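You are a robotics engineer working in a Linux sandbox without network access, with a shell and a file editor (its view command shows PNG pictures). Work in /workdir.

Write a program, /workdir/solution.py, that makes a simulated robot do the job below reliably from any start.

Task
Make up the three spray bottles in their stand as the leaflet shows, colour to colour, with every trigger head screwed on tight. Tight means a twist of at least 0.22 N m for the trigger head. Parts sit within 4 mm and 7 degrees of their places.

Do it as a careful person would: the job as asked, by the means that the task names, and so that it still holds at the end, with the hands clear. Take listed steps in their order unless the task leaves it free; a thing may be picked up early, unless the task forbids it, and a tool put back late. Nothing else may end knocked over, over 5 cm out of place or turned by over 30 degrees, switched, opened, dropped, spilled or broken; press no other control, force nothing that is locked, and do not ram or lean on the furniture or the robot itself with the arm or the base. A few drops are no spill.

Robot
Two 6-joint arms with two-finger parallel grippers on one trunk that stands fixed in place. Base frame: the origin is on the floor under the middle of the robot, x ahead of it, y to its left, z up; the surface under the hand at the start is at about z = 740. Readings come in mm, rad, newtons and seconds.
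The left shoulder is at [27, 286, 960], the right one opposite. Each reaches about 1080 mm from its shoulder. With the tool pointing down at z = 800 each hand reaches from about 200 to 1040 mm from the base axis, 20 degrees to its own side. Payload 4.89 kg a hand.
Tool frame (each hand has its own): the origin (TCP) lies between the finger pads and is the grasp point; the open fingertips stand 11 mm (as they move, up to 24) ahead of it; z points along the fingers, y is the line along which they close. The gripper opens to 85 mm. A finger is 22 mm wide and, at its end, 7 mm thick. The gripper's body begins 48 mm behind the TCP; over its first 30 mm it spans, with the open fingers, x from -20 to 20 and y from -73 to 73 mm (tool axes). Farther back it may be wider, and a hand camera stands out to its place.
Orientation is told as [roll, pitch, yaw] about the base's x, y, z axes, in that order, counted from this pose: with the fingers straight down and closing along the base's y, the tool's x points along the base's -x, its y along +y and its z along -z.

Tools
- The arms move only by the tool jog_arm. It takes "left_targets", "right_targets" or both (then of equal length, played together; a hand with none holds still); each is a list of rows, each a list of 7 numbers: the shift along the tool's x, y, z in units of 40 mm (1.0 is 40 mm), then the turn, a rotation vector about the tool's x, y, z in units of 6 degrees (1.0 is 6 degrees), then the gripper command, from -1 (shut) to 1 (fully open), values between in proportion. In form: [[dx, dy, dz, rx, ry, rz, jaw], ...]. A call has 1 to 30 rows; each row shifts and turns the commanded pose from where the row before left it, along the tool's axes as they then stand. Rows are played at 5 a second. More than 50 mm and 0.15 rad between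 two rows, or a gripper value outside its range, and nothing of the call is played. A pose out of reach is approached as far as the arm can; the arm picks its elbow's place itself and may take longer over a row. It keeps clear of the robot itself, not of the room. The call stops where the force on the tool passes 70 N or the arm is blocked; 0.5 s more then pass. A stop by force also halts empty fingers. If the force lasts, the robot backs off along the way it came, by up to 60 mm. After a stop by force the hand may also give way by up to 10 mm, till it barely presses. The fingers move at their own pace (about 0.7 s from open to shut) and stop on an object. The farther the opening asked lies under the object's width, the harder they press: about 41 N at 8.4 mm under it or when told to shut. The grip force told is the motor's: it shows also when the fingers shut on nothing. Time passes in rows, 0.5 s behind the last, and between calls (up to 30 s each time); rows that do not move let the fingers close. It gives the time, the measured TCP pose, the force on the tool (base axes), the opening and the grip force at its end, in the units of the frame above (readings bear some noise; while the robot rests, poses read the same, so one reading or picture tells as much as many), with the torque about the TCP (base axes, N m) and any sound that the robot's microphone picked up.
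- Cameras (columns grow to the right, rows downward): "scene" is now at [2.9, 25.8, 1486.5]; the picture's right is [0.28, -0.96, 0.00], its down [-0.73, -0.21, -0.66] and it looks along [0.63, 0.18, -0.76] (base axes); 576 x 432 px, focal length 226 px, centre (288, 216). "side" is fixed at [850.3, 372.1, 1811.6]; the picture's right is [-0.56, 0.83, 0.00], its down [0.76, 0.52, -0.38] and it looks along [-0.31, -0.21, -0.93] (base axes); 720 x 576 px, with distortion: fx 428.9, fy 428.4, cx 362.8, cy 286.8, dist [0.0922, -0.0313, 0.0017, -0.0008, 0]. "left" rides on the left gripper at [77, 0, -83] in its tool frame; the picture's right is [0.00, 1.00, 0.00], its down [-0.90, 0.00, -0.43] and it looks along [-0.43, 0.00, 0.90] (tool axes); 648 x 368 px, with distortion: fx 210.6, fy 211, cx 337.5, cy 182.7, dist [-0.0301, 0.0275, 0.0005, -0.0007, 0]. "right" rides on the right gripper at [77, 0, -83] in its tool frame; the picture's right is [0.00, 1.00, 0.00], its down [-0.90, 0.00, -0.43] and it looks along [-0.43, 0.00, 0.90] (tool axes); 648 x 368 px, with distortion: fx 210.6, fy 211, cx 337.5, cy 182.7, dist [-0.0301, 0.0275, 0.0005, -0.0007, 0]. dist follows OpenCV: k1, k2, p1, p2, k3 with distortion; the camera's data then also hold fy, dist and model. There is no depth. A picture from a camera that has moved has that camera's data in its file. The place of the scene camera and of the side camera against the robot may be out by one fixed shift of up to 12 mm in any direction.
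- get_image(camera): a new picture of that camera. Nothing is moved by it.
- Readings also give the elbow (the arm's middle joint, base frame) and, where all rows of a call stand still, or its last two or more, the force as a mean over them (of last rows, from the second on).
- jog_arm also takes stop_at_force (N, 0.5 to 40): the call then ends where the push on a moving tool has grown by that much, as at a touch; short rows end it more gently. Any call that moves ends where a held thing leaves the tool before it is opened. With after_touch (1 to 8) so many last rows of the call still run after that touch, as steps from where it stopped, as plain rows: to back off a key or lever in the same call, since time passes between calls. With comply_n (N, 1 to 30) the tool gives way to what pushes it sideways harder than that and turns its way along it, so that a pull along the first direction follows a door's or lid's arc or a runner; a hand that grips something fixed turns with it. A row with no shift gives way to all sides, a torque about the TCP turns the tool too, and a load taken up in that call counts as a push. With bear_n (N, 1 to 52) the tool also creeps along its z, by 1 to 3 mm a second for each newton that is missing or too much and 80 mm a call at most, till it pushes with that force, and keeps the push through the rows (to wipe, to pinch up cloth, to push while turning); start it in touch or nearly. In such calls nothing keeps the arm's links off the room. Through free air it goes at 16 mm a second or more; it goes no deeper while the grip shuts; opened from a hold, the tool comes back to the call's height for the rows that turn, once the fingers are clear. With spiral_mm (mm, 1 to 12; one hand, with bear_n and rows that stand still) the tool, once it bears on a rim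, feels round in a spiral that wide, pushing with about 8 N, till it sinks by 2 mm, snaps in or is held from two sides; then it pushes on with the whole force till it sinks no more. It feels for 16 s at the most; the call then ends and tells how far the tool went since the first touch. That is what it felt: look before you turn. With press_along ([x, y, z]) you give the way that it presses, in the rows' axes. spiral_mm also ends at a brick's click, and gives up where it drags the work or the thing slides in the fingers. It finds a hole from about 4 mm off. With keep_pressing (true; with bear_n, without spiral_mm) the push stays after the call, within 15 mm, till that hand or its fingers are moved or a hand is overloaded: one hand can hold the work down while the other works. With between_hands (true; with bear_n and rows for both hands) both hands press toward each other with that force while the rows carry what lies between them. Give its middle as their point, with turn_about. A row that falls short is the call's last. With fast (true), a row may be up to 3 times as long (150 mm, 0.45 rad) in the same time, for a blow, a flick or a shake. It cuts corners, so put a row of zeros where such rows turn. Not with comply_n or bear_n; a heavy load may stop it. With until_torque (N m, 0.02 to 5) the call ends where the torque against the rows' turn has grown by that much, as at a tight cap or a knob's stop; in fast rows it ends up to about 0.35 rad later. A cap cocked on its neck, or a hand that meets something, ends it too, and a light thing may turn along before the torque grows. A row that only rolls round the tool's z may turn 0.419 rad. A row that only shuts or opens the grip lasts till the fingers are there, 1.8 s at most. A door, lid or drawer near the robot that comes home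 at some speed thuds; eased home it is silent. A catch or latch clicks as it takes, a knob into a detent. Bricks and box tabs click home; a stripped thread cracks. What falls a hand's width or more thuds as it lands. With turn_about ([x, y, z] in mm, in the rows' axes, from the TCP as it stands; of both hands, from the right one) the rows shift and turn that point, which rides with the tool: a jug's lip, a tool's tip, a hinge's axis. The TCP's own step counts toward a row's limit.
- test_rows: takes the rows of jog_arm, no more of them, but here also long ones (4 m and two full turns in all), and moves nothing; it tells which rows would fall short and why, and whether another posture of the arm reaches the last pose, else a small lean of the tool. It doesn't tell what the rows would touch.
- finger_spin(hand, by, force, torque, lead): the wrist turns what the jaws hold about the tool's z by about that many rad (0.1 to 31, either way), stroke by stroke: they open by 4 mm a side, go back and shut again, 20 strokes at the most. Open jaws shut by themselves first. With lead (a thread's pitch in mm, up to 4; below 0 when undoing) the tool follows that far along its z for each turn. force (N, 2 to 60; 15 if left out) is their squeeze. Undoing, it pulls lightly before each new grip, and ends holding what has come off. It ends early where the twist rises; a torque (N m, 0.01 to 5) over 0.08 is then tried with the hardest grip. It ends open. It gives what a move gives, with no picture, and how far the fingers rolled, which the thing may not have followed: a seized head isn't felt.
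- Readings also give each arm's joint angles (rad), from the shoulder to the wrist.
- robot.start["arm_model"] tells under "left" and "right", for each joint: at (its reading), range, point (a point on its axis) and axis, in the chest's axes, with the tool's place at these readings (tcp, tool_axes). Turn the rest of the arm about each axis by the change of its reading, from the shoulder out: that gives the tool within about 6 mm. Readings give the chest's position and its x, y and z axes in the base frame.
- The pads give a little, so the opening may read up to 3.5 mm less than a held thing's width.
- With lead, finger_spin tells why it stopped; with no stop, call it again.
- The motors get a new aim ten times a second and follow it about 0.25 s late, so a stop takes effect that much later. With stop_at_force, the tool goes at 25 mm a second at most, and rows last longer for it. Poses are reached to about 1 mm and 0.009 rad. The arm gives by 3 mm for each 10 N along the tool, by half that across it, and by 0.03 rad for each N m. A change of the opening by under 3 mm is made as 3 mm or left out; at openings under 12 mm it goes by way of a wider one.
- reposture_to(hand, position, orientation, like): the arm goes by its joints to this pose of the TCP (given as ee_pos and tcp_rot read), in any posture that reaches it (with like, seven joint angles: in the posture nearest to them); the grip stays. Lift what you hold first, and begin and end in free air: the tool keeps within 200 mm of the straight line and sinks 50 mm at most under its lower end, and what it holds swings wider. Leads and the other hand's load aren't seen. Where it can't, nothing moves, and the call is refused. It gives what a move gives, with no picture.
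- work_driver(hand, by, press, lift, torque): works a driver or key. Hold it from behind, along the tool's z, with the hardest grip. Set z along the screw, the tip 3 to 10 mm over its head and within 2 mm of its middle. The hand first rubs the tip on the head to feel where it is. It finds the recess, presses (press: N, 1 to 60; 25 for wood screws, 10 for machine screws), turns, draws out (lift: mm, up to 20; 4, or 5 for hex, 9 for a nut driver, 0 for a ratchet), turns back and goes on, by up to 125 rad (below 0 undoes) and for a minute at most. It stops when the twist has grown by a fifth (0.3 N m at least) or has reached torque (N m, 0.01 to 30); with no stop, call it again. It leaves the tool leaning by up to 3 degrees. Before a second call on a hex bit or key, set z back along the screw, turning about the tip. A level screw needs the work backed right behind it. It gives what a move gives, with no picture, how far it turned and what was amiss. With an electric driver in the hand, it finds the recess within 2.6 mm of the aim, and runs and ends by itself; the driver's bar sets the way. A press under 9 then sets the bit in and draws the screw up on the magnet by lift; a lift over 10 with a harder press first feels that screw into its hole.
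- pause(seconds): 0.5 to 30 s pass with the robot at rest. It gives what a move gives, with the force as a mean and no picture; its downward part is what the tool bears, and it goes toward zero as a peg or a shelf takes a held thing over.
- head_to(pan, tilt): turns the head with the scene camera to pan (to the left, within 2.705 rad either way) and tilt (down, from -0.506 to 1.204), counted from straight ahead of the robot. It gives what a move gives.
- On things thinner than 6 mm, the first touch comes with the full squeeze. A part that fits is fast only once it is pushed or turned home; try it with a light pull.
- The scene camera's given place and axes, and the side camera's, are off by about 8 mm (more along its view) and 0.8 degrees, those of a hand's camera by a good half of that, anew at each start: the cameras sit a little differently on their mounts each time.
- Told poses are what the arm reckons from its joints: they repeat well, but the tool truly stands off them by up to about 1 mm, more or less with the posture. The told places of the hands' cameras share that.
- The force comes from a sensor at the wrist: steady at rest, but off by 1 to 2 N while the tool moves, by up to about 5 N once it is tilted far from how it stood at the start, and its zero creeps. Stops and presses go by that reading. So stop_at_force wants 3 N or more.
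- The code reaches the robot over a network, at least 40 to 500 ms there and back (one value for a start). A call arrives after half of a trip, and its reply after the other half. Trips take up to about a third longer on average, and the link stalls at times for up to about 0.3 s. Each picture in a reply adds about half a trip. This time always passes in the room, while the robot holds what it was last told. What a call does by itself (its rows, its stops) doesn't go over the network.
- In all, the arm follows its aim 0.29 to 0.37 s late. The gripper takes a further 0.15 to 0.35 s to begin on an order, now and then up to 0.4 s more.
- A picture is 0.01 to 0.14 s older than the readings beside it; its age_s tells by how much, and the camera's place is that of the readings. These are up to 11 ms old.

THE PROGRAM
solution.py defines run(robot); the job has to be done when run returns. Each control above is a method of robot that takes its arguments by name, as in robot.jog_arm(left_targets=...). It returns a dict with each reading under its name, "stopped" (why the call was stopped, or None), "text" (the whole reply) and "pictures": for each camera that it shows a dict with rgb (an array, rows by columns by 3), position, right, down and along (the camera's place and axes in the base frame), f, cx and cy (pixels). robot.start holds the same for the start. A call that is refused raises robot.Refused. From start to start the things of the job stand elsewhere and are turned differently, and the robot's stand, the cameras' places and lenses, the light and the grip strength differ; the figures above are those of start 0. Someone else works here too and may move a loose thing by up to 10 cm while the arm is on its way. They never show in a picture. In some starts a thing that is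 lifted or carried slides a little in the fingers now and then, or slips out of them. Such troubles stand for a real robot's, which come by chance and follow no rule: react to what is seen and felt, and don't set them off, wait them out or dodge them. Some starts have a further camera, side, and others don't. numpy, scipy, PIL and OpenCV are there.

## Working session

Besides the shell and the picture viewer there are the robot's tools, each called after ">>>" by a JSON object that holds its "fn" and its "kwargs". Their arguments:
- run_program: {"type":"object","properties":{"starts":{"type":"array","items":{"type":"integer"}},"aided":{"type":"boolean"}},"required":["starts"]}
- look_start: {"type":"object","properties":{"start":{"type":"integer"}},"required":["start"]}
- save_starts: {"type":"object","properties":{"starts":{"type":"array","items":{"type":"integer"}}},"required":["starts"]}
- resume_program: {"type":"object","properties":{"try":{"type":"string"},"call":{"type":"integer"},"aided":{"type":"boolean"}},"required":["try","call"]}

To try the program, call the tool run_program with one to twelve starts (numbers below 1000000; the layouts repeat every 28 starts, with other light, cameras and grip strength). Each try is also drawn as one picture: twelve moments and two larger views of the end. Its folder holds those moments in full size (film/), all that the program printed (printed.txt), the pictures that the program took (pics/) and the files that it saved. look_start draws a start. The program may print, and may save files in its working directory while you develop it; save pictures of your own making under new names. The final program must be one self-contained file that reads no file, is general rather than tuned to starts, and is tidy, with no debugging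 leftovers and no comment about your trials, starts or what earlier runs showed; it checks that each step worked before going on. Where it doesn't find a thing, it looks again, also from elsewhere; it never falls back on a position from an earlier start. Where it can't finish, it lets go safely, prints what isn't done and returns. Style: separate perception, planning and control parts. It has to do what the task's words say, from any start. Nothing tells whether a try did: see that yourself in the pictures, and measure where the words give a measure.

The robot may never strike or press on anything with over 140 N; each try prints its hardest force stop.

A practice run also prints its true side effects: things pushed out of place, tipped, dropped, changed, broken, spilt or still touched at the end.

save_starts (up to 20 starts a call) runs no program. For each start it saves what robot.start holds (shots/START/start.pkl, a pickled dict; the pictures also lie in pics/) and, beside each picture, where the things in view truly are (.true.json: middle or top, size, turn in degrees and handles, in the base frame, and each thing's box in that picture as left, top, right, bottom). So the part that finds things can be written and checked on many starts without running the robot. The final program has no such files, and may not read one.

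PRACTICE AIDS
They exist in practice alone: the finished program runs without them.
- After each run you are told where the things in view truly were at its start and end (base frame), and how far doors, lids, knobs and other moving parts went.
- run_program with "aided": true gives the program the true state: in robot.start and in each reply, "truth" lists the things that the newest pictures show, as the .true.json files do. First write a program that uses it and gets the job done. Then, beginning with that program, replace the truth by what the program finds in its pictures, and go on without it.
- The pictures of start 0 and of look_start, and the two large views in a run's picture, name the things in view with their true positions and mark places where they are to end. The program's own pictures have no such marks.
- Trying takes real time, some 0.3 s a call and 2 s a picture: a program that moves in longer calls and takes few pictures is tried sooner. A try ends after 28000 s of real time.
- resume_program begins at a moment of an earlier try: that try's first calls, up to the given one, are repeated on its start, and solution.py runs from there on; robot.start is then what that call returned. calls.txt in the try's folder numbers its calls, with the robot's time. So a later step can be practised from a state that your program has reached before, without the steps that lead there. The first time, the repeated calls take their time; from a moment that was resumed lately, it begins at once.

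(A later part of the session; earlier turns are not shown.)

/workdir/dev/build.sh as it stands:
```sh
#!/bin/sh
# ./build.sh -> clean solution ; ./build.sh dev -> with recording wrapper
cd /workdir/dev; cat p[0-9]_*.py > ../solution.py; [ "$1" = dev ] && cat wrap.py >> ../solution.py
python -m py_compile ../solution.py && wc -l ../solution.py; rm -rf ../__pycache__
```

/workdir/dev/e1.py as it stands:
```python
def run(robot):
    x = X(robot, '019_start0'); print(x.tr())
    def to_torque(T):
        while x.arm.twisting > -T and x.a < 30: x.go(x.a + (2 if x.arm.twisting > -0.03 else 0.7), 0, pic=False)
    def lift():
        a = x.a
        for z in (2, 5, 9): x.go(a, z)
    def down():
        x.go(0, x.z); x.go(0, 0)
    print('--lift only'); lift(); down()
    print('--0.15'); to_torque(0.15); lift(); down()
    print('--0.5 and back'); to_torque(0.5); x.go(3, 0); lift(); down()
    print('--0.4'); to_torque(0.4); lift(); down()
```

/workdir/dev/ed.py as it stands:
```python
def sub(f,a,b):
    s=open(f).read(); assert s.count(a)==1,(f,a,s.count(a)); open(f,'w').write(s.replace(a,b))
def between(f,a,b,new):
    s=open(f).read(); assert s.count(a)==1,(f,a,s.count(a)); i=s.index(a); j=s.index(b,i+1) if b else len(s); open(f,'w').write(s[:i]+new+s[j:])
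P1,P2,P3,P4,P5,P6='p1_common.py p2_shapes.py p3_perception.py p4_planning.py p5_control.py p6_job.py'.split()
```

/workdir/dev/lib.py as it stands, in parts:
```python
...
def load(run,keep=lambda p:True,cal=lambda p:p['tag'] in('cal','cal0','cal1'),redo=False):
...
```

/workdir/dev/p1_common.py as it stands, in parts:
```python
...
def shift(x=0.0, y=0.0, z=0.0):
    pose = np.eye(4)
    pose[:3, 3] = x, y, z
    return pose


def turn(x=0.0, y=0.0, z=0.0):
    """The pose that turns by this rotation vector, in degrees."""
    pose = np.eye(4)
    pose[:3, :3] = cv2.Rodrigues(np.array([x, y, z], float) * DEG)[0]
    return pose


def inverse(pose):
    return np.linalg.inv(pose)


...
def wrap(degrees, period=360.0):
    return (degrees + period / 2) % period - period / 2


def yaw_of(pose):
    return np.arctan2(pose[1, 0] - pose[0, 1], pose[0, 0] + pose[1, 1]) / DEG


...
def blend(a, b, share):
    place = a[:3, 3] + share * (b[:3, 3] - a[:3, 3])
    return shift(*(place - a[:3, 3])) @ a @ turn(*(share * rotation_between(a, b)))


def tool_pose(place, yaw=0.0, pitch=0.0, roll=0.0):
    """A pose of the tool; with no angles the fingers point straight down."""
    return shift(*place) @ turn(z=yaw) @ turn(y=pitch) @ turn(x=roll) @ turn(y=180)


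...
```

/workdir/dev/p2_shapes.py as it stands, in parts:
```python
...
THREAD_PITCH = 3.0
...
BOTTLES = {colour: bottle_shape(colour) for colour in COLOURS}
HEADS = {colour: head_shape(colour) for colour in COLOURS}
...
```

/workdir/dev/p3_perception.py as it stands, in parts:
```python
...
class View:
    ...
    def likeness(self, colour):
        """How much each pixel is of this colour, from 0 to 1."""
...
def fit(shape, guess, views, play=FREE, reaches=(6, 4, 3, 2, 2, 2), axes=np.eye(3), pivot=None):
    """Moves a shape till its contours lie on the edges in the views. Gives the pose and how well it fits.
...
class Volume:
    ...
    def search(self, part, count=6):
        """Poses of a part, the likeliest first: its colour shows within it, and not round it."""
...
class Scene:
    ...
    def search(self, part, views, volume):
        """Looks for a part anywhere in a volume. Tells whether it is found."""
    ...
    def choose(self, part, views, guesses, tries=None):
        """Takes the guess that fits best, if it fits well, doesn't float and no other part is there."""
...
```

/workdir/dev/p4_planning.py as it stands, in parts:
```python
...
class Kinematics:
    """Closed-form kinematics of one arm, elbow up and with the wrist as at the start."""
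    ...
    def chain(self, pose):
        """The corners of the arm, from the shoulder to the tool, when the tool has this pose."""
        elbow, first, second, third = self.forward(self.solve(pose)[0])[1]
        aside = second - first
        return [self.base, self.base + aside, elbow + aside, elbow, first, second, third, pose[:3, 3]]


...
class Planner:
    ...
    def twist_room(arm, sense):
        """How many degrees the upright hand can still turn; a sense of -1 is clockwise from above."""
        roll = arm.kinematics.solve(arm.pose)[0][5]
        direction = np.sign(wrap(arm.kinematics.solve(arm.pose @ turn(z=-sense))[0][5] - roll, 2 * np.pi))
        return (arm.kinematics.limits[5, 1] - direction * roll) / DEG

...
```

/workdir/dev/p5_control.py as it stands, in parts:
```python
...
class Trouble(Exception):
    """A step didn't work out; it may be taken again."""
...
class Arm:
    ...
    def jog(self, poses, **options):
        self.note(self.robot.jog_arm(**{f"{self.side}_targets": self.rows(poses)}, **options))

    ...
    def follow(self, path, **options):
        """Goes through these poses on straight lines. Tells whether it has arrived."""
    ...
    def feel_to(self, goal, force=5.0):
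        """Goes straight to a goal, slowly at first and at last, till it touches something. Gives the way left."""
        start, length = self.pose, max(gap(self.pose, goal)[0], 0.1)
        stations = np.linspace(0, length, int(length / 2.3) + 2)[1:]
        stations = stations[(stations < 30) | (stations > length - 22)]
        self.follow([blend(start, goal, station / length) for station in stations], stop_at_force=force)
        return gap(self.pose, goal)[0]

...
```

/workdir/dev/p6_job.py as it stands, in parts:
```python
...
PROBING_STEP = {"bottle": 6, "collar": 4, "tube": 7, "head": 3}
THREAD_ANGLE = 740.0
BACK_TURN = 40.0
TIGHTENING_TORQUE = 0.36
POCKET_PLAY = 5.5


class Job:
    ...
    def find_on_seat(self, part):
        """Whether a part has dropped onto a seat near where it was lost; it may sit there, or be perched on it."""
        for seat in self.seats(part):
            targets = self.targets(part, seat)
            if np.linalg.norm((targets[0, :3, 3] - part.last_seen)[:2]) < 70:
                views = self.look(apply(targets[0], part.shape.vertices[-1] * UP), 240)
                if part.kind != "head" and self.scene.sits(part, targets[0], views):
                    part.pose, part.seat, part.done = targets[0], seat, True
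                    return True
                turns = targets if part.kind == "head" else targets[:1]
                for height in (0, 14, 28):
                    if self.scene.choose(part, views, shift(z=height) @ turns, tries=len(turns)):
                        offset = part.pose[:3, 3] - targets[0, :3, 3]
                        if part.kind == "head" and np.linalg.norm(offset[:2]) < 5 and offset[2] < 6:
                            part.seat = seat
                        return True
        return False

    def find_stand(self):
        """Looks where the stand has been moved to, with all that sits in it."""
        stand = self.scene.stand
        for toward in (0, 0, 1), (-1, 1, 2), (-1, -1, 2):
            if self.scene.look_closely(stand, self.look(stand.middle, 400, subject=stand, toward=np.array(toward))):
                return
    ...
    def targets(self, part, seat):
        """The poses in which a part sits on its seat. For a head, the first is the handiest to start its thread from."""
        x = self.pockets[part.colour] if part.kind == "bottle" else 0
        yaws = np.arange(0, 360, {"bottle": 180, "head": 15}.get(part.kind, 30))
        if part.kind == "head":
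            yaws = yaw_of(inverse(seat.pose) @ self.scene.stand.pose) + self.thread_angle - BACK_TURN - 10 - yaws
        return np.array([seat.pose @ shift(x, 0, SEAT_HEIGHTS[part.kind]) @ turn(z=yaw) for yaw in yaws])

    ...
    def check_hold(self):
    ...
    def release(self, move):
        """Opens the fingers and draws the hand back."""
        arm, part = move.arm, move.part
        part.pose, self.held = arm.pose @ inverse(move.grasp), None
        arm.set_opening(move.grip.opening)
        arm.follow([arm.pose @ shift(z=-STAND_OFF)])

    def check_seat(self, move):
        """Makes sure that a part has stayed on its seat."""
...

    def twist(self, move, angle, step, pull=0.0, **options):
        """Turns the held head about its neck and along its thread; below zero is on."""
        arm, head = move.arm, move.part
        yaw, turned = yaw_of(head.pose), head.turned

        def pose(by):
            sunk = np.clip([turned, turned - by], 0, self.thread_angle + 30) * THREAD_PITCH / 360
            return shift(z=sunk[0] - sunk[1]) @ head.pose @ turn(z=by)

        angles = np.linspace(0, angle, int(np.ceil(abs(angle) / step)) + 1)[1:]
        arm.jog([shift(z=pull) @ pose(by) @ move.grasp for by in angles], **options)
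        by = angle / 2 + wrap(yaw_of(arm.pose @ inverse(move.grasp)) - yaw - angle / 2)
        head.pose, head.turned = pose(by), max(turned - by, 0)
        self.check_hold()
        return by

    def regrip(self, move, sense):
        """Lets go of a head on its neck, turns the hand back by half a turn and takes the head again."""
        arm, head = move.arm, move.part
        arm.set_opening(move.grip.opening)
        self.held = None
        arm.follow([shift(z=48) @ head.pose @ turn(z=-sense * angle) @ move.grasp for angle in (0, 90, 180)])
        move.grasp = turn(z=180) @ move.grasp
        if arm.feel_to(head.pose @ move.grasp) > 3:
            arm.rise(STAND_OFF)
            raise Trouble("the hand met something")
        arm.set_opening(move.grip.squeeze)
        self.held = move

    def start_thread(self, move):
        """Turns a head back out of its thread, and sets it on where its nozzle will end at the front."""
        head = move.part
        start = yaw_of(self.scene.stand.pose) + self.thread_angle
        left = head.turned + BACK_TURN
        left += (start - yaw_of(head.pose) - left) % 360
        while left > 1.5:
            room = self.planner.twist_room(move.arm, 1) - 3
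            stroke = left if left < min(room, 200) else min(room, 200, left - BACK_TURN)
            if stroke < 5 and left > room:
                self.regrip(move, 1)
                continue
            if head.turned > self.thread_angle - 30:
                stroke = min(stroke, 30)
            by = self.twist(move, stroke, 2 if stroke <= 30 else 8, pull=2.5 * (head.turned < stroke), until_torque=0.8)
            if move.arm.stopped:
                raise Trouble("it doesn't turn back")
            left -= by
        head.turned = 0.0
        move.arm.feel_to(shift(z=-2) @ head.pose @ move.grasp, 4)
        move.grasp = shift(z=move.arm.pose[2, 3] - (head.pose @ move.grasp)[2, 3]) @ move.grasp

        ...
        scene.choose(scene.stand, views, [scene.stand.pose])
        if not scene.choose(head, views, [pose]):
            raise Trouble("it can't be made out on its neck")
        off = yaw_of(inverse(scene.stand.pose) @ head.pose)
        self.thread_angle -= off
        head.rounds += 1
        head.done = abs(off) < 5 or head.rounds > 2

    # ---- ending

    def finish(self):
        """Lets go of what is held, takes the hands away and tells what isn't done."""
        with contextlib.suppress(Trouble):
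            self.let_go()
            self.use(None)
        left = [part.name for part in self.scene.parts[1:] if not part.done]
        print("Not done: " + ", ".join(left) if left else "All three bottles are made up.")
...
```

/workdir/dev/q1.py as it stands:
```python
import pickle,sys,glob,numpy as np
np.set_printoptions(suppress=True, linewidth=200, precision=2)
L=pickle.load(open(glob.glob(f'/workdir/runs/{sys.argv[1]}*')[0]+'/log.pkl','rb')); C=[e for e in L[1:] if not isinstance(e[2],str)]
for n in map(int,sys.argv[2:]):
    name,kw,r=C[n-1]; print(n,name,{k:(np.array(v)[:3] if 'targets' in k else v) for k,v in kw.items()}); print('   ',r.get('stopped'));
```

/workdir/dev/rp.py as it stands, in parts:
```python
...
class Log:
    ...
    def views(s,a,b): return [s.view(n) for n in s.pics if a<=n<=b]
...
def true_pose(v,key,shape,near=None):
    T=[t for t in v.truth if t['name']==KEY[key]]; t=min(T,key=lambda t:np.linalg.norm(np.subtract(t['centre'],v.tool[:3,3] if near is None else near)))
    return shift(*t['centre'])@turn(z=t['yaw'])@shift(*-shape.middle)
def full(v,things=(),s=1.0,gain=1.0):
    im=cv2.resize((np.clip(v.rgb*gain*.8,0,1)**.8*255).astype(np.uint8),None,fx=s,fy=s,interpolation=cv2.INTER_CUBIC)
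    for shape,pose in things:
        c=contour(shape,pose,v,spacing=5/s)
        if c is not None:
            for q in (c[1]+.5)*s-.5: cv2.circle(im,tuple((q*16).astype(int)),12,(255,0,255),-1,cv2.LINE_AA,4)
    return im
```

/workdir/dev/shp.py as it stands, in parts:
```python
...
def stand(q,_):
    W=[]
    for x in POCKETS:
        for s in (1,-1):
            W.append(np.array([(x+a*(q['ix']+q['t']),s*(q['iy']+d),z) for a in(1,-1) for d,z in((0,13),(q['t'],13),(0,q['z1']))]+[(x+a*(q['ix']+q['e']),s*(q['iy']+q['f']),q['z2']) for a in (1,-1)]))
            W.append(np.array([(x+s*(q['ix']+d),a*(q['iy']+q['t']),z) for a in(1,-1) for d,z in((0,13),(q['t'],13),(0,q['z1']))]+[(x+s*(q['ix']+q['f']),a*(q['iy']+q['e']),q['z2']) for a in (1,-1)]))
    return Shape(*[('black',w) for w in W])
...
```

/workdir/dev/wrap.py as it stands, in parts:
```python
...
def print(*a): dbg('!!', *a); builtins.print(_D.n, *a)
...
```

```bash
cd /workdir/dev
cat ed.py; cat > edit1.py <<'E'
from ed import *
sub(P6, '''THREAD_ANGLE = 740.0
BACK_TURN = 40.0
TIGHTENING_TORQUE = 0.36
POCKET_PLAY = 5.5
''', '''THREAD_ANGLE = 755.0
TIGHTENING_TORQUE = 0.36
JAMMING_TORQUE = 0.25
POCKET_PLAY = 7.5
''')
sub(P6, '''            yaws = yaw_of(inverse(seat.pose) @ self.scene.stand.pose) + self.thread_angle - BACK_TURN - 10 - yaws
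''', '''            front = 180 * round(yaw_of(inverse(seat.pose) @ self.scene.stand.pose) / 180)
            yaws = front + self.thread_angle - 2 * POCKET_PLAY + yaws
''')
between(P6, "    def twist(self, move", "    def regrip(self", '''    def twist(self, move, angle, step, **options):
        """Turns the held head about its neck and along its thread; below zero is on."""
        arm, head = move.arm, move.part
        yaw, turned = yaw_of(head.pose), head.turned

        def pose(by):
            sunk = np.clip([turned, turned - by], 0, self.thread_angle) * THREAD_PITCH / 360
            return shift(z=sunk[0] - sunk[1]) @ head.pose @ turn(z=by)

        arm.jog([pose(by) @ move.grasp for by in np.linspace(0, angle, int(abs(angle) / step) + 2)[1:]], **options)
        by = angle / 2 + wrap(yaw_of(arm.pose @ inverse(move.grasp)) - yaw - angle / 2)
        head.pose, head.turned = pose(by), turned - by
        self.check_hold()

''')
between(P6, "    def start_thread(self", "    # ---- ending", '''    def unscrew(self, move):
        """Turns a head back to the start of its thread, and on till that jams its bottle in the pocket."""
        arm, head, running = move.arm, move.part, True
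        while head.turned > -30:
            room = self.planner.twist_room(arm, 1) - 3
            if room < 3:
                self.regrip(move, 1)
            elif head.turned > self.thread_angle - 25:
                self.twist(move, min(room, 30), 2)
            elif running and head.turned > 20:
                self.twist(move, min(room, head.turned - 15, 230), 8, until_torque=JAMMING_TORQUE)
                running = not arm.stopped
            elif arm.twisting > -JAMMING_TORQUE:
                self.twist(move, 1.2, 2)
            else:
                break
        head.turned = 0.0
        return arm.twisting <= -JAMMING_TORQUE

    def set_on_anew(self, move, angle):
        """Lifts a head off its jammed bottle, turns it by this angle and lowers it onto the thread again."""
        arm, head = move.arm, move.part
        resting = head.pose
        head.pose = shift(z=9) @ resting
        arm.follow([blend(resting, head.pose, share) @ move.grasp for share in (0.2, 0.5, 1)])
        for _ in range(2):
            head.turned = -400.0
            self.twist(move, angle / 2, 8, until_torque=JAMMING_TORQUE)
        head.pose, head.turned = shift(z=-9) @ head.pose, 0.0
        arm.feel_to(shift(z=-2) @ head.pose @ move.grasp, 4)

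    def start_thread(self, move):
        """Brings a head to the start of its thread, turned such that its nozzle will end at the front."""
        head, start = move.part, yaw_of(self.scene.stand.pose) + self.thread_angle - POCKET_PLAY
        for attempt in range(5):
            engaged = self.unscrew(move)
            angle = wrap(start - yaw_of(head.pose))
            if engaged and abs(angle) < 3.5 + attempt:
                return
            ways = [way - 2 for way in (angle, angle - np.copysign(360, angle))
                    if abs(way) < self.planner.twist_room(move.arm, np.sign(way)) - 6]
            if ways:
                self.set_on_anew(move, ways[0])
            else:
                self.twist(move, -3, 2)
                self.regrip(move, np.sign(angle))
        raise Trouble("its thread doesn't bite")

    def tighten(self, move):
        """Runs a head down its thread, then turns it by small steps till the torque at rest is enough."""
        arm, head, running = move.arm, move.part, True
        while arm.twisting < TIGHTENING_TORQUE:
            room, ahead = self.planner.twist_room(arm, -1) - 3, self.thread_angle - 20 - head.turned
            if ahead < -250:
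                raise Trouble("it doesn't get tight")
            if room < 8:
                self.regrip(move, -1)
            elif running and ahead > 5:
                self.twist(move, -min(room, ahead, 230), 8, until_torque=0.15)
                running = not arm.stopped
            else:
                self.twist(move, -2.5 if arm.twisting < 0.1 else -1, 3)

    def screw_on(self, move):
        """Screws a head on tight and turns its bottle straight. If the nozzle isn't at the front, it is to be done again."""
        head, front = move.part, yaw_of(self.scene.stand.pose)
        self.start_thread(move)
        self.tighten(move)
        turned = head.turned
        self.twist(move, np.clip(wrap(front - yaw_of(head.pose)), POCKET_PLAY - 3, POCKET_PLAY + 2), 1.5)
        head.turned = turned
        self.release(move)
        if turned < THREAD_ANGLE - 120:
            raise Trouble("it has jammed on its thread")
        self.thread_angle = turned if abs(turned - THREAD_ANGLE) < 40 else self.thread_angle
        move.target = head.pose
        self.check_seat(move)
        head.rounds += 1
        head.done = abs(wrap(front - yaw_of(head.pose))) < 5.5 or head.rounds > 1

''')
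sub(P6, '''                for height in (0, 14, 28):
                    if self.scene.choose(part, views, shift(z=height) @ turns, tries=len(turns)):
                        offset = part.pose[:3, 3] - targets[0, :3, 3]
                        if part.kind == "head" and np.linalg.norm(offset[:2]) < 5 and offset[2] < 6:
                            part.seat = seat
                        return True
''', '''                part.seat = seat
                for height in (-2, 14, 28):
                    if self.scene.choose(part, views, shift(z=height) @ turns, tries=len(turns)):
                        offset = part.pose[:3, 3] - targets[0, :3, 3]
                        on_thread = part.kind == "head" and np.linalg.norm(offset[:2]) < 5 and offset[2] < 6
                        part.seat = seat if on_thread else None
                        return True
                part.seat = None
''')
E
python edit1.py; ./build.sh dev; cd ../runs; awk '$1>=1270 && $1<=1330' 019_start0/dbg.txt | grep -v "twist -2.5" | cut -c1-190; echo; awk '$1>=1625 && $1<=1670' 019_start7/dbg.txt | cut -c1-190
```

```text
def sub(f,a,b):
    s=open(f).read(); assert s.count(a)==1,(f,a,s.count(a)); open(f,'w').write(s.replace(a,b))
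def between(f,a,b,new):
    s=open(f).read(); assert s.count(a)==1,(f,a,s.count(a)); i=s.index(a); j=s.index(b,i+1) if b else len(s); open(f,'w').write(s[:i]+new+s[j:])
P1,P2,P3,P4,P5,P6='p1_common.py p2_shapes.py p3_perception.py p4_planning.py p5_control.py p6_job.py'.split()
1921 ../solution.py
1275 2001   twist -1.0 by -1.2 turned 918.3 Tz 0.120 F [-3.8  6.3 -0.8] dz -0.2 o 30.7
1276 2002   twist -1.0 by -1.0 turned 919.3 Tz 0.190 F [-3.5  6.  -1.1] dz -0.0 o 30.7
1277 2003   twist -1.0 by -0.8 turned 920.1 Tz 0.210 F [-4.1  6.6 -0.4] dz -0.3 o 30.7
1278 2004   twist -1.0 by -1.1 turned 921.2 Tz 0.250 F [-3.1  5.9 -2.6] dz 0.1 o 30.7
1279 2005   twist -1.0 by -0.8 turned 922.0 Tz 0.310 F [-4.3  5.6 -0.9] dz 0.2 o 30.7
1280 2006   twist -1.0 by -0.9 turned 922.9 Tz 0.310 F [-4.4  5.3 -0.6] dz -0.2 o 30.7
1281 2007   twist -1.0 by -0.9 turned 923.9 Tz 0.370 F [-4.3  5.1 -0.4] dz -0.1 o 30.7
1282 2008   twist 7.5 by 6.4 turned 917.5 Tz -0.060 F [-1.6  4.6 -0.8] dz 1.3 o 30.7
1292 2018 !! blue head: it can't be made out on its neck; trying again
1299 2022 close blue head False 0.38 0.38 (43 fits) [621.4 229.9 941.4] y96 t9 err [0.4 1.9 1.4] (y95 t0)
1299 2022 !! blue head: it isn't where it was; trying again
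1299 2022 FIND blue head [621. 230. 941.]
1313 2036 take_in missing ['blue head'] 44768
1321 2044 take_in missing ['blue head'] 46924
1328 2052 take_in missing ['blue head'] 49424

1628 3204   twist -180.2 by -179.7 turned 565.1 Tz 0.010 F [0.9 0.4 6.7] dz 1.7 o 28.1
1633 3223   twist -154.7 by -154.3 turned 719.4 Tz 0.000 F [-0.4 -1.3  6.4] dz 2.1 o 28.1
1634 3224   twist -2.5 by -2.9 turned 722.3 Tz 0.010 F [ 0.   1.1 10.7] dz 2.1 o 28.1
1635 3225   twist -2.5 by -2.2 turned 724.5 Tz 0.000 F [-0.4  1.8 15.5] dz 2.0 o 28.1
1636 3226   twist -2.5 by -2.5 turned 727.1 Tz 0.000 F [-0.6 -0.3 19.6] dz 2.0 o 28.1
1637 3228   twist -2.5 by -2.3 turned 729.4 Tz 0.010 F [ 1.4  1.9 21.8] dz 0.9 o 28.1
1638 3229   twist -2.5 by -2.9 turned 732.3 Tz 0.000 F [ 2.2  2.6 24. ] dz 1.0 o 28.1
1639 3230   twist -2.5 by -2.2 turned 734.5 Tz 0.010 F [ 1.8  2.6 27.4] dz 0.9 o 28.1
1640 3231   twist -2.5 by -2.5 turned 737.0 Tz 0.020 F [ 3.5  1.6 27.1] dz 0.9 o 28.1
1641 3232   twist -2.5 by -2.4 turned 739.4 Tz 0.010 F [ 3.5  1.2 29.3] dz 0.9 o 28.1
1644 3242   jog l 16 {'stop_at_force': 5.0} [484.7, 183.9, 1001.2] yaw 5.1 F [-0.6, 0.0, 3.8] Tz 0.0 o 41.4 stopped in row 3 (left hand): the force on the tool changed  
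1645 3243 !! red head: the hand met something; trying again
1654 3251 close red head False 0.06 0.18 (45 fits) [469.9 183.5 939.4] y-85 t0 err [-27.1  13.5  -5.6] (y46 t6)
1654 3251 !! red head: it isn't where it was; trying again
1654 3251 FIND red head [470. 183. 939.]
1668 3266 take_in missing ['red head'] 39944
```

```bash
cd /workdir/runs; awk '$1>=1460 && $1<=1580' 019_start2/dbg.txt | grep -v "still" | cut -c1-260; echo; awk '$1>=1306 && $1<=1322' 019_start2/dbg.txt | cut -c1-260;  echo; awk '$1>=278 && $1<=292' 019_start2/dbg.txt | cut -c1-260; echo; awk '$1>=200 && $1<=228' 019_start5/dbg.txt | cut -c1-260; echo;  awk '$1>=385 && $1<=440' 019_start6/dbg.txt | grep -v still | cut -c1-200
```

```text
1460 2741 !! SCREWED blue head turned 753.7 next 746.9 True [432.8  61.6 939.5] y-91 t0 err [ 0.8  0.6 -0.5] (y-91 t0) [446.3  60.3 839.3] y88 t0 err [-2.7 -0.7  0.3] (y-90 t0)
1470 2756 close red head True 0.66 [ 582.9 -335.6  763.1] y94 t104 err [-0.1  0.4  1.1] (y-83 t105)
1470 2756 PICK red head right g2 L85 cost 5.8 -> red bottle 
1483 2781 test_rows right hand would fall short: row 30 (row 30: the arm would meet the robot's body; short by 4.0 mm and 0.0 rad; no clear posture reaches the last pose from here; it does with the tool turned by [-0.035, 0.175, -0.192] rad
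1483 2781 !! red head: no way there; trying again
1487 2784  held 0.50 0.56 (13 fits) d [-0.2 -0.  -0.2] [-0.  -0.1  0. ] [ 583.  -337.4  803.5] y95 t104 err [-1.   0.6  1.5] (y-87 t105)
1489 2790   jog r 19 {'stop_at_force': 5.0} [567.0, -324.0, 782.1] yaw -84.0 F [-0.6, -0.1, -0.1] Tz -0.06 o 34.9 stopped in row 19 (right hand): the force on the tool change 
1489 2790  put o 34.9 rel target [ 0.9 -0.4 -0. ]
1500 2800 close red head True 0.70 [ 583.8 -336.9  763.2] y96 t103 err [-1.2  1.1  1.2] (y-82 t105)
1500 2800 PICK red head right g2 L85 cost 5.8 -> red bottle 
1513 2820 test_rows right hand would fall short: row 30 (row 30: the arm would meet the robot's body; short by 4.0 mm and 0.0 rad; no clear posture reaches the last pose from here; it does with the tool turned by [-0.035, 0.175, -0.192] rad
1513 2820 !! red head: no way there; trying again
1516 2822  held 0.56 0.59 (13 fits) d [-0.  -0.1  0.1] [ 0.   0.  -0.2] [ 583.8 -337.1  802.8] y96 t104 err [-1.2 -0.1  0.8] (y-81 t105)
1518 2828   jog r 19 {'stop_at_force': 5.0} [566.4, -325.8, 781.9] yaw -83.2 F [-0.3, 0.0, -0.4] Tz -0.06 o 34.9 stopped in row 19 (right hand): the force on the tool change 
1518 2828  put o 34.9 rel target [-0.8 -0.4  0.3]
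1528 2837 close red head True 0.70 [ 583.5 -337.9  762.9] y96 t103 err [-0.5  0.1  0.9] (y-81 t105)
1528 2837 PICK red head right g2 L85 cost 5.8 -> red bottle 
1541 2858 test_rows right hand would fall short: row 30 (row 30: the arm would meet the robot's body; short by 5.0 mm and 0.0 rad; no clear posture reaches the last pose from here; it does with the tool turned by [-0.035, 0.175, -0.192] rad
1541 2858 !! red head: no way there; trying again
1544 2860  held 0.60 0.62 (13 fits) d [ 0.  -0.1  0. ] [ 0.  0. -0.] [ 583.9 -338.3  802.7] y97 t104 err [-1.1 -0.3  0.7] (y-83 t105)
1546 2866   jog r 19 {'stop_at_force': 5.0} [565.6, -327.5, 781.4] yaw -81.9 F [-0.6, 0.3, 0.2] Tz -0.06 o 34.9 stopped in row 19 (right hand): the force on the tool change 
1546 2866  put o 34.9 rel target [-1.1 -0.9 -0.1]
1556 2875 close red head True 0.70 [ 582.5 -338.9  762.7] y97 t103 err [-0.5  0.1  0.7] (y-81 t105)
1556 2875 PICK red head right g2 L85 cost 5.7 -> red bottle 
1568 2895   jog r 1 {'stop_at_force': 20} [565.8, -327.5, 815.7] yaw -81.9 F [-0.6, 0.2, -1.2] Tz -0.07 o 23.5 stopped in row 1 (right hand): the held thing left the tool; 
1570 2898 !! red head: it slipped out of the fingers; trying again
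1570 2898 FIND red head [ 583. -339.  797.]
1578 2904 take_in missing [] 49317

1306 2483 !! SCREWED green head turned 755.3 next 747.8 True [445.4 -69.6 939.4] y-1 t0 err [ 0.4  1.4 -0.6] (y-1 t0) [444.6 -53.6 840.6] y89 t0 err [-1.4  0.4  1.6] (y89 t0)
1317 2500 close blue head True 0.62 [ 239.8 -250.2  761.5] y179 t84 err [-0.2 -1.2  1.5] (y-176 t85)
1317 2500 PICK blue head left g2 L62 cost 4.5 -> blue bottle 
1320 2506 test_rows left hand would fall short: row 26, 27 (row 26: the arm would meet the other arm; short by 13.0 mm and 0.017 rad; another posture of the arm reaches the last pose)
1320 2506 !! blue head: no way there; trying again

278 450  sits True 0.83 [450.5 174.3 899.2] y-2 t0 err [-0.5 -0.7  0.2] (y165 t0)
286 472 close collar True 0.82 [332.  135.3 747.8] y-2 t5 err [1.  0.3 2.8] (y170 t0)
286 472 PICK collar left g0 L0 cost 0.2 -> blue bottle 
289 483 !! collar: stopped on the way; trying again

202 290  still True 0.53 0.60 0.60 [363.1 194.5 826. ] y-8 t0 err [-0.9 -0.5  0. ] (y172 t0)
209 299  held 0.51 0.57 (13 fits) d [-0.2  0.2 -0.2] [ 0.  -0.1 -0.1] [504.5 105.2 886.1] y-92 t0 err [-0.5  0.2 -0.9] (y88 t0)
209 299  seat stand True 0.63 [507.6 219.8 763.3] y-92 t0 err [-1.4 -0.2  0.3] (y-92 t0)
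211 306  put o 25.2 rel target [ 0.1  2.2 -1.2]
214 309  sits True 0.58 [503.3 104.9 839.6] y-92 t0 err [-1.7 -1.1  0.6] (y88 t0)
223 325 close collar True 0.90 [277.8 420.6 751.4] y-0 t15 err [-0.2 -0.4  0.4] (y-162 t15)
223 325 PICK collar right g0 L30 cost 3.6 -> green bottle 
223 325 !! collar: no way there; trying again

401 626  held  d [0. 0. 0.] [0. 0. 0.] [ 541.6  116.6 1024.8] y43 t0 err [ 1.6 -0.4 -1.2] (y-51 t1)
401 626  seat blue bottle False 0.28 [541.4 117.1 838.6] y-77 t0 err [ 0.4 -0.9 -0.4] (y100 t0)
409 636 close stand True 0.64 [543.7 117.3 763.3] y100 t0 err [ 2.7 -0.7  0.3] (y100 t0)
414 644  held  d [0. 0. 0.] [0. 0. 0.] [ 543.3  117.  1024.5] y43 t0 err [ 1.3 -0.  -0.5] (y-52 t1)
414 644  seat blue bottle False 0.28 [543.7 116.8 838.8] y-77 t0 err [ 2.7 -1.2 -0.2] (y100 t0)
421 653 close stand True 0.65 [543.5 117.4 763.2] y100 t0 err [ 2.5 -0.6  0.2] (y100 t0)
426 662  held  d [0. 0. 0.] [0. 0. 0.] [ 544.7  117.1 1024.4] y43 t1 err [ 1.7 -0.9 -0.6] (y-64 t1)
426 662  seat blue bottle False 0.26 [543.6 116.9 838.8] y-77 t0 err [ 2.6 -1.1 -0.2] (y100 t0)
433 671 close stand True 0.64 [543.4 117.4 763.3] y100 t0 err [ 2.4 -0.6  0.3] (y100 t0)
433 671 !! tube: its seat isn't where it was; trying again
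437 678  held  d [-0.3 -0.   0. ] [-0.   1.2 -0. ] [ 571.7 -288.9  888.9] y0 t2 err [ 1.7 -2.9 -0.1] (y-107 t1)
439 682   jog r 23 {'stop_at_force': 5.0} [569.8, -286.8, 975.6] yaw 119.6 F [-0.2, 0.0, 1.1] Tz 0.03 o 9.7 stopped in row 10 (right hand): the force on the tool change 
```

```bash
cd /workdir/dev; cat lib.py | head -40; cat > q2.py <<'E'
from rp import *
L=Log('019_start6'); v=L.views(395,401); print([x.n for x in v])
L0=Log('019_start0'); w=L0.views(1293,1299); print([x.n for x in w])
ims=[]
for x in v[-2:]:
    p=true_pose(x,'blue',BOTTLES['blue']); ims.append(full(x,[(BOTTLES['blue'],p)]))
ims.append(np.dstack([v[-1].likeness('blue')*255]*3).astype(np.uint8))
x=w[0]; p=true_pose(x,'head',HEADS['blue'],(621,230,941)); ims.append(full(x,[(HEADS['blue'],p)])); ims.append(full(w[1])); ims.append(np.dstack([x.likeness('blue')*255]*3).astype(np.uint8))
print(fit(HEADS['blue'],p,w)[1])
cv2.imwrite('m.png',np.hstack([np.vstack(ims[:3]),np.vstack(ims[3:])])[:,:,::-1])
E
OMP_NUM_THREADS=1 python q2.py; python q1.py 019_start2 288 289; python - <<'E'
import pickle
L=pickle.load(open('/workdir/runs/019_start2/log.pkl','rb')); C=[e for e in L[1:] if not isinstance(e[2],str)]
for n in (287,288,289): print(C[n-1][0], C[n-1][2]['text'][:600],'\n')
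E
```

```text
import pickle,glob,os,sys,time,json
_d=os.path.dirname(os.path.abspath(__file__))
for _f in sorted(glob.glob(_d+'/p[0-9]_*.py')): exec(compile(open(_f).read(),_f,'exec'))
np.set_printoptions(suppress=True,linewidth=200,precision=2)
def tool_of(p):
    T=np.eye(4)
    if 'tool' in p: T[:3,3],T[:3,:3]=p['tool']; return T
    C=np.eye(4); C[:3,:3]=Rotation.from_matrix(np.column_stack([p['right'],p['down'],p['along']])).as_matrix(); C[:3,3]=p['position']
    a=unit(np.array([-0.4304,0,0.9026])); M=np.eye(4); M[:3,:3]=np.column_stack([[0,1,0],np.cross(a,[0,1,0]),a]); M[:3,3]=76.87,0,-82.87
    return C@inverse(M)
def load(run,keep=lambda p:True,cal=lambda p:p['tag'] in('cal','cal0','cal1'),redo=False):
    S=pickle.load(open(f'/workdir/runs/{run}/shots.pkl','rb')); cams={}; V=[]
    for p in S:
        c=cams.setdefault(p['cam'],None) or Camera(p); cams[p['cam']]=c
        v=View(c,p,tool_of(p),p.get('opening',85)); v.tag=p['tag']; v.p=p; V.append(v)
    f=f'/workdir/runs/{run}/cal.pkl'
    if os.path.exists(f) and not redo:
        for k,(a,b) in pickle.load(open(f,'rb')).items(): cams[k].correction,cams[k].gain=a,b; cams[k].mount=np.mean([inverse(v.tool)@v.told for v in V if v.camera is cams[k]],axis=0)
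    else:
        for k,c in cams.items(): c.calibrate([v for v in V if v.camera is c and cal(v.p)])
        pickle.dump({k:(c.correction,c.gain) for k,c in cams.items()},open(f,'wb'))
    for v in V: v.settle()
    return [v for v in V if keep(v.p)]
def truth(V):
    T=[]
    for v in V:
        for t in v.p.get('truth') or []:
            if 'centre' in t and not any(t['name']==u['name'] and np.linalg.norm(np.subtract(t['centre'],u['centre']))<8 for u in T): T.append(t)
    return T
def tile(ims,cols,f='/workdir/dev/m.png'):
    h=max(i.shape[0] for i in ims); w=max(i.shape[1] for i in ims); rows=(len(ims)+cols-1)//cols
    M=np.zeros((rows*h,cols*w,3),np.uint8)
    for k,i in enumerate(ims):
        if i.ndim==2: i=np.dstack([i]*3)
        M[k//cols*h:k//cols*h+i.shape[0],k%cols*w:k%cols*w+i.shape[1]]=i
    cv2.imwrite(f,M[:,:,::-1])
RUNS=sorted(os.path.basename(r) for r in glob.glob('/workdir/runs/012_*'))
def crop(v,things,centre,half,s=4,gain=1.0):
    px=v.project(np.array(centre,float))[0]; o=np.round(px-half).astype(int)
    M=np.array([[s,0,-s*(o[0]-.5)-.5],[0,s,-s*(o[1]-.5)-.5]],float)
[399, 401]
[1295, 1297, 1299]
0.7738234256912322
288 jog_arm {'right_targets': array([[ 0.23, -0.02, -0.97,  0.  ,  0.  ,  0.  ,  1.  ],
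       [ 0.29,  0.02, -0.95,  0.  , -0.  ,  0.  ,  1.  ],
       [ 0.57, -0.8 , -0.1 , -0.16, -0.08,  0.46,  1.  ]])}
    None
289 jog_arm {'right_targets': array([[-0.  ,  0.  , -0.62,  0.  ,  0.  ,  0.  ,  1.  ]])}
    None
test_rows every row is in reach 

jog_arm t: 481.8
left_ee_pos: [380.3, 760.0, 1151.2]
left_tcp_rot: [-0.002, 0.0, 0.002]
left_ft_force: [0.3, 0.2, -0.3]
left_ft_torque: [-0.03, 0.03, 0.02]
left_opening: 47.7
left_grasp_force: 0.1
left_joint angles: [-1.107, -0.105, 0.0, 1.648, 1.543, 1.569, -1.107]
left_elbow: [46.9, 377.1, 1383.0]
right_ee_pos: [376.2, -700.9, 1145.3]
right_tcp_rot: [0.006, -0.002, -0.003]
right_ft_force: [0.4, 0.9, -0.5]
right_ft_torque: [-0.12, 0.07, 0.0]
right_opening: 85.3
right_grasp_force: 0.0
right_joint angles: [-1.051, -0.213, 0.0, 1.752, 1.534, 1.567, -1.049]
right_elbow: [21.1, -337.9, 1374.9]
right joint 

jog_arm t: 482.9
left_ee_pos: [380.2, 760.0, 1151.2]
left_tcp_rot: [-0.002, 0.0, 0.002]
left_ft_force: [0.3, -0.2, -0.2]
left_ft_torque: [0.03, 0.03, 0.02]
left_opening: 47.7
left_grasp_force: 0.0
left_joint angles: [-1.107, -0.105, 0.0, 1.648, 1.543, 1.569, -1.107]
left_elbow: [46.9, 377.1, 1383.0]
right_ee_pos: [376.6, -701.4, 1170.0]
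right_tcp_rot: [0.003, 0.002, -0.002]
right_ft_force: [-0.3, 0.8, 0.0]
right_ft_torque: [-0.11, -0.04, -0.01]
right_opening: 85.3
right_grasp_force: 0.0
right_joint angles: [-1.049, -0.208, 0.0, 1.684, 1.473, 1.571, -1.047]
right_elbow: [21.8, -341.1, 1376.0]
right joi 
```

View /workdir/dev/m.png

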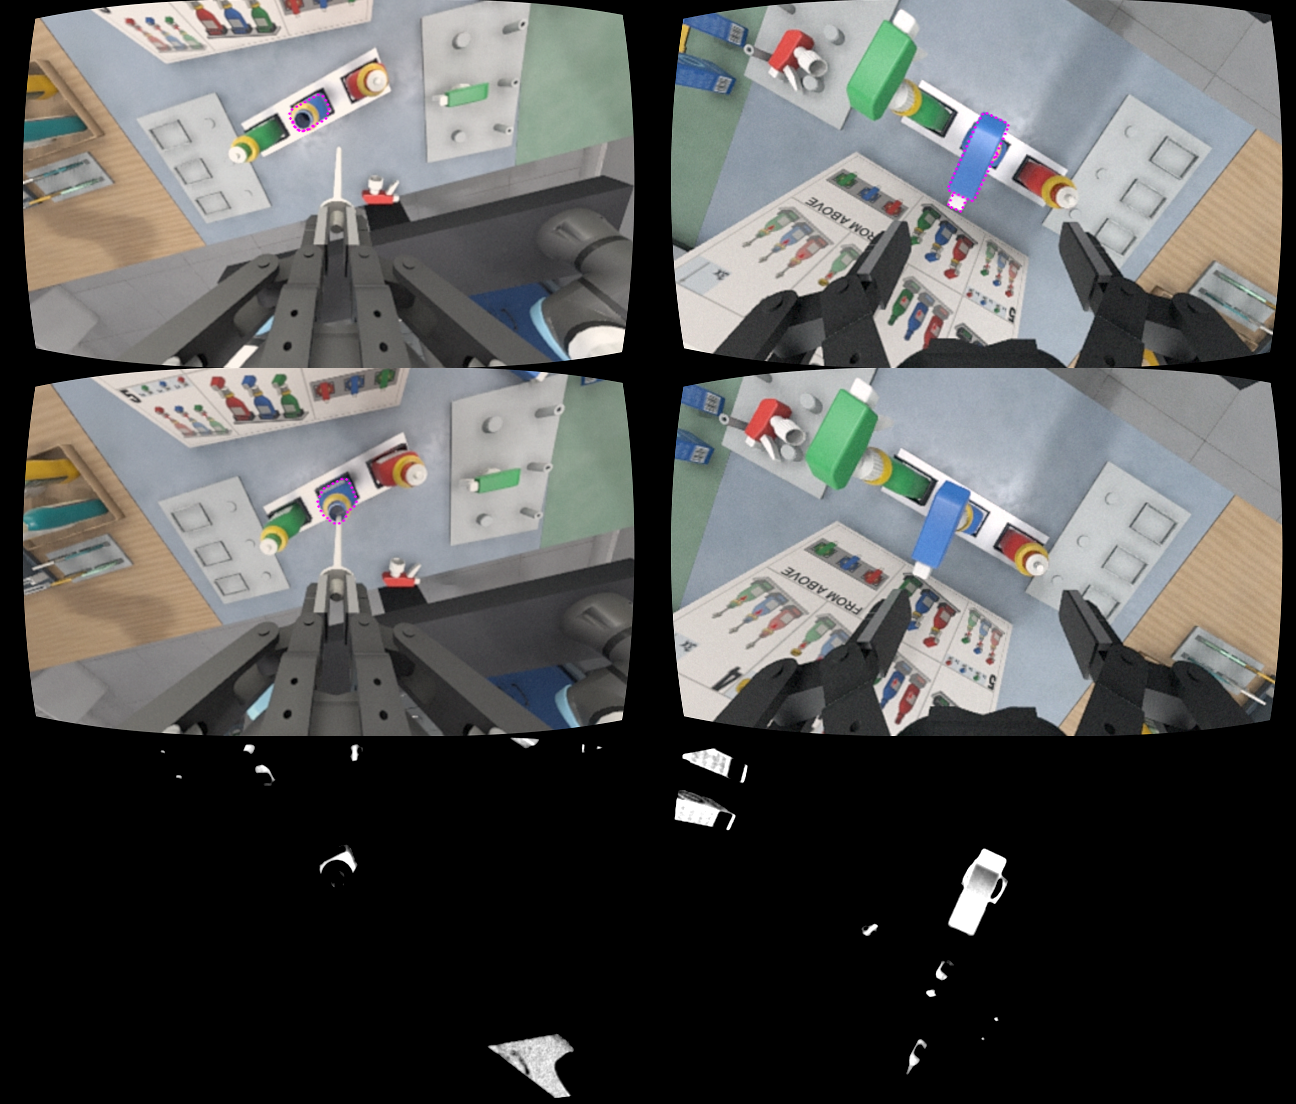

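```bash
cd /workdir/dev; cat > q3.py <<'E'
from lib import *
import re
for run in sorted(glob.glob('/workdir/runs/01[4-9]*/log.pkl')):
    L=pickle.load(open(run,'rb')); st=L[0][2]
    if 'arm_model' not in st: continue
    K={s:Kinematics(st['arm_model'][s],np.array(st['chest position'])) for s in('left','right')}; last=st
    for n,(name,kw,r) in enumerate(L[1:]):
        if isinstance(r,str): continue
        if name=='test_rows' and 'fall short' in r['text']:
            side='left' if 'left_targets' in kw else 'right'
            P=tool_pose(last[side+'_ee_pos'],*np.degrees(last[side+'_tcp_rot'])[::-1]); Ps=[]
            for row in kw[side+'_targets']:
                P=P@shift(*np.array(row[:3])*40)@turn(*np.array(row[3:6])*6); Ps.append(P)
            k=int(re.search(r'row (\d+)',r['text']).group(1))-1
            print(run[14:25],n,side,k,len(Ps),re.search(r': (the [^;]*); short by ([^;]*)',r['text']).groups() if 'short by' in r['text'] else r['text'][:100]); print('   ',' '.join(str(c.round().astype(int)) for c in K[side].chain(Ps[k])))
        if 'left_ee_pos' in r: last=r
E
OMP_NUM_THREADS=1 python q3.py | cut -c1-220; cat pl.py
```

```text
014_start0/ 756 left 27 30 ("the arm would meet the robot's body", '7.0 mm and 0.017 rad')
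    [ 60 420 960] [180 361 960] [  27   51 1207] [ -93  110 1207] [  80  461 1191] [ 200  402 1191] [ 244  490 1213] [298 521 980]
014_start0/ 757 left 28 30 ("the arm would meet the robot's body", '15.0 mm and 0.0 rad')
    [ 60 420 960] [187 377 960] [  73   39 1191] [ -54   82 1191] [  71  454 1205] [ 198  411 1205] [ 230  505 1213] [293 505 979]
014_start3/ 233 right 20 30 ('the arm would meet the other arm', '42.0 mm and 0.0 rad')
    [  60 -420  960] [ -56 -352  960] [  52 -168 1328] [ 168 -236 1328] [ 350   75 1482] [ 234  143 1482] [ 285  229 1482] [ 291  226 1240]
019_start0/ 1411 left 27 30 ("the arm would meet the robot's body", '11.0 mm and 0.017 rad')
    [ 60 420 960] [181 362 960] [  29   49 1205] [ -91  108 1205] [  79  460 1191] [ 200  402 1191] [ 243  490 1213] [297 521 979]
019_start0/ 1412 left 28 30 ("the arm would meet the robot's body", '15.0 mm and 0.0 rad')
    [ 60 420 960] [187 378 960] [  75   38 1189] [ -52   80 1189] [  71  452 1205] [ 198  410 1205] [ 229  505 1213] [292 505 979]
019_start2/ 1319 left 25 30 ('the arm would meet the other arm', '13.0 mm and 0.017 rad')
    [ 60 420 960] [-52 346 960] [  85  137 1303] [ 197  211 1303] [ 406 -107 1209] [ 294 -181 1209] [ 348 -263 1189] [ 259 -268  964]
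019_start2/ 1482 right 29 30 ("the arm would meet the robot's body", '4.0 mm and 0.0 rad')
    [  60 -420  960] [ -60 -360  960] [ 101  -40 1188] [ 220 -100 1188] [310  78 851] [190 138 851] [197 153 949] [437 175 929]
019_start2/ 1512 right 29 30 ("the arm would meet the robot's body", '4.0 mm and 0.0 rad')
    [  60 -420  960] [ -60 -360  960] [ 101  -40 1188] [ 220 -100 1188] [310  78 851] [190 138 851] [197 153 949] [437 175 929]
019_start2/ 1540 right 29 30 ("the arm would meet the robot's body", '5.0 mm and 0.0 rad')
    [  60 -420  960] [ -60 -360  960] [ 101  -40 1188] [ 220 -100 1188] [310  78 851] [190 138 851] [197 153 949] [437 175 929]
019_start2/ 1604 right 29 30 ("the arm would meet the robot's body", '5.0 mm and 0.0 rad')
    [  60 -420  960] [ -60 -360  960] [ 101  -40 1188] [ 220 -100 1188] [310  78 851] [190 138 851] [197 153 949] [437 175 929]
019_start2/ 1632 right 29 30 ("the arm would meet the robot's body", '5.0 mm and 0.0 rad')
    [  60 -420  960] [ -60 -360  960] [ 101  -40 1188] [ 220 -100 1188] [310  78 851] [190 138 851] [197 153 949] [437 175 929]
019_start2/ 1660 right 29 30 ("the arm would meet the robot's body", '5.0 mm and 0.0 rad')
    [  60 -420  960] [ -60 -360  960] [ 101  -40 1188] [ 220 -100 1188] [310  78 851] [190 138 851] [197 153 949] [437 175 929]
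from lib import *
class A:
    def __init__(s,side,st):
        s.side=side; s.kinematics=Kinematics(st['arm_model'][side],np.array(st['chest position'])); s.pose=tool_pose((380,760 if side=='left' else -700,1150))
def setup(r):
    st=pickle.load(open(f'../shots/{r[9:]}/start.pkl','rb')); S=Scene(); P,S.clutter,S.spots=pickle.load(open(f'../runs/{r}/scene.pkl','rb'))
    for p,q in zip(S.parts,P): p.pose=q
    S.sift_clutter()
    return S,Planner(S,[A(s,st) for s in ('left','right')])
def md(m):
    if m is None: return 'NONE'
    k=GRIPS[m.part.kind].index(m.grip)
    return '%s g%d L%d c%.1f%s%s'%(m.arm.side[0],k,180-tilt_of(m.grasp),m.cost,' ->%s'%m.target[:2,3].round().astype(int) if not m.seat else '',' SLIDE' if len(m.lift)>1 else '')
if __name__=='__main__':
  for r in RUNS[int(sys.argv[1])::2]:
    S,P=setup(r); print('==',r); t0=time.time()
    def do(part,seat,targets):
        o=[]; t=time.time()
        for k in range(4):
            m=P.next_move(part,part.pose,seat,np.array(targets)); o.append(md(m))
            if m is None: break
            a=m.arm; vp=P.viewpoint((part.pose@m.grasp)[:3,3],200,[a],hand_spheres(85),part)
            if vp is None: o.append('NOVIEW')
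            else:
                r1=P.route(a,a.pose,vp[1][0],hand_spheres(85)); r2=P.route(a,vp[1][2],part.pose@m.grasp@shift(z=-80),hand_spheres(m.grip.opening))
                hv=shift(z=m.hover)@m.target@m.grasp; pk=P.peek(m,hv)
                r3=P.route(a,shift(*m.lift[-1])@part.pose@m.grasp,pk,m.spheres,part)
                o.append('/'.join('NOROUTE' if x is None else str(len(x)) for x in (r1,r2,r3))); a.pose=m.target@m.grasp@shift(z=-80)
            part.pose=m.target
            if m.seat: break
        part.pose=targets[0]; part.seat=seat; print(' ',part.name,' '.join(o),'%.0fs'%(time.time()-t),end=';')
    B=list(S.bottles.values())
    for b,x in zip(B,POCKETS): do(b,S.stand,[S.stand.pose@shift(x,0,13)@turn(z=a) for a in (0,180)])
    for b,c in zip(B,S.collars): do(c,b,[b.pose@shift(z=146)@turn(z=a) for a in range(0,360,30)])
    for b,c in zip(B[::-1],sorted(S.tubes,key=lambda t:t.pose[0,3])[::-1]): do(c,b,[b.pose@shift(z=13.3)@turn(z=a) for a in range(0,360,30)])
    for b,c in zip(B,S.heads.values()): do(c,b,[b.pose@shift(z=159.7)@turn(z=-30-a) for a in range(0,360,15)]); c.pose=shift(*c.pose[:3,3])@turn(z=yaw_of(b.pose)); print("on",md(P.next_move(c,c.pose,b,c.pose[None])),end="")
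    print()
```

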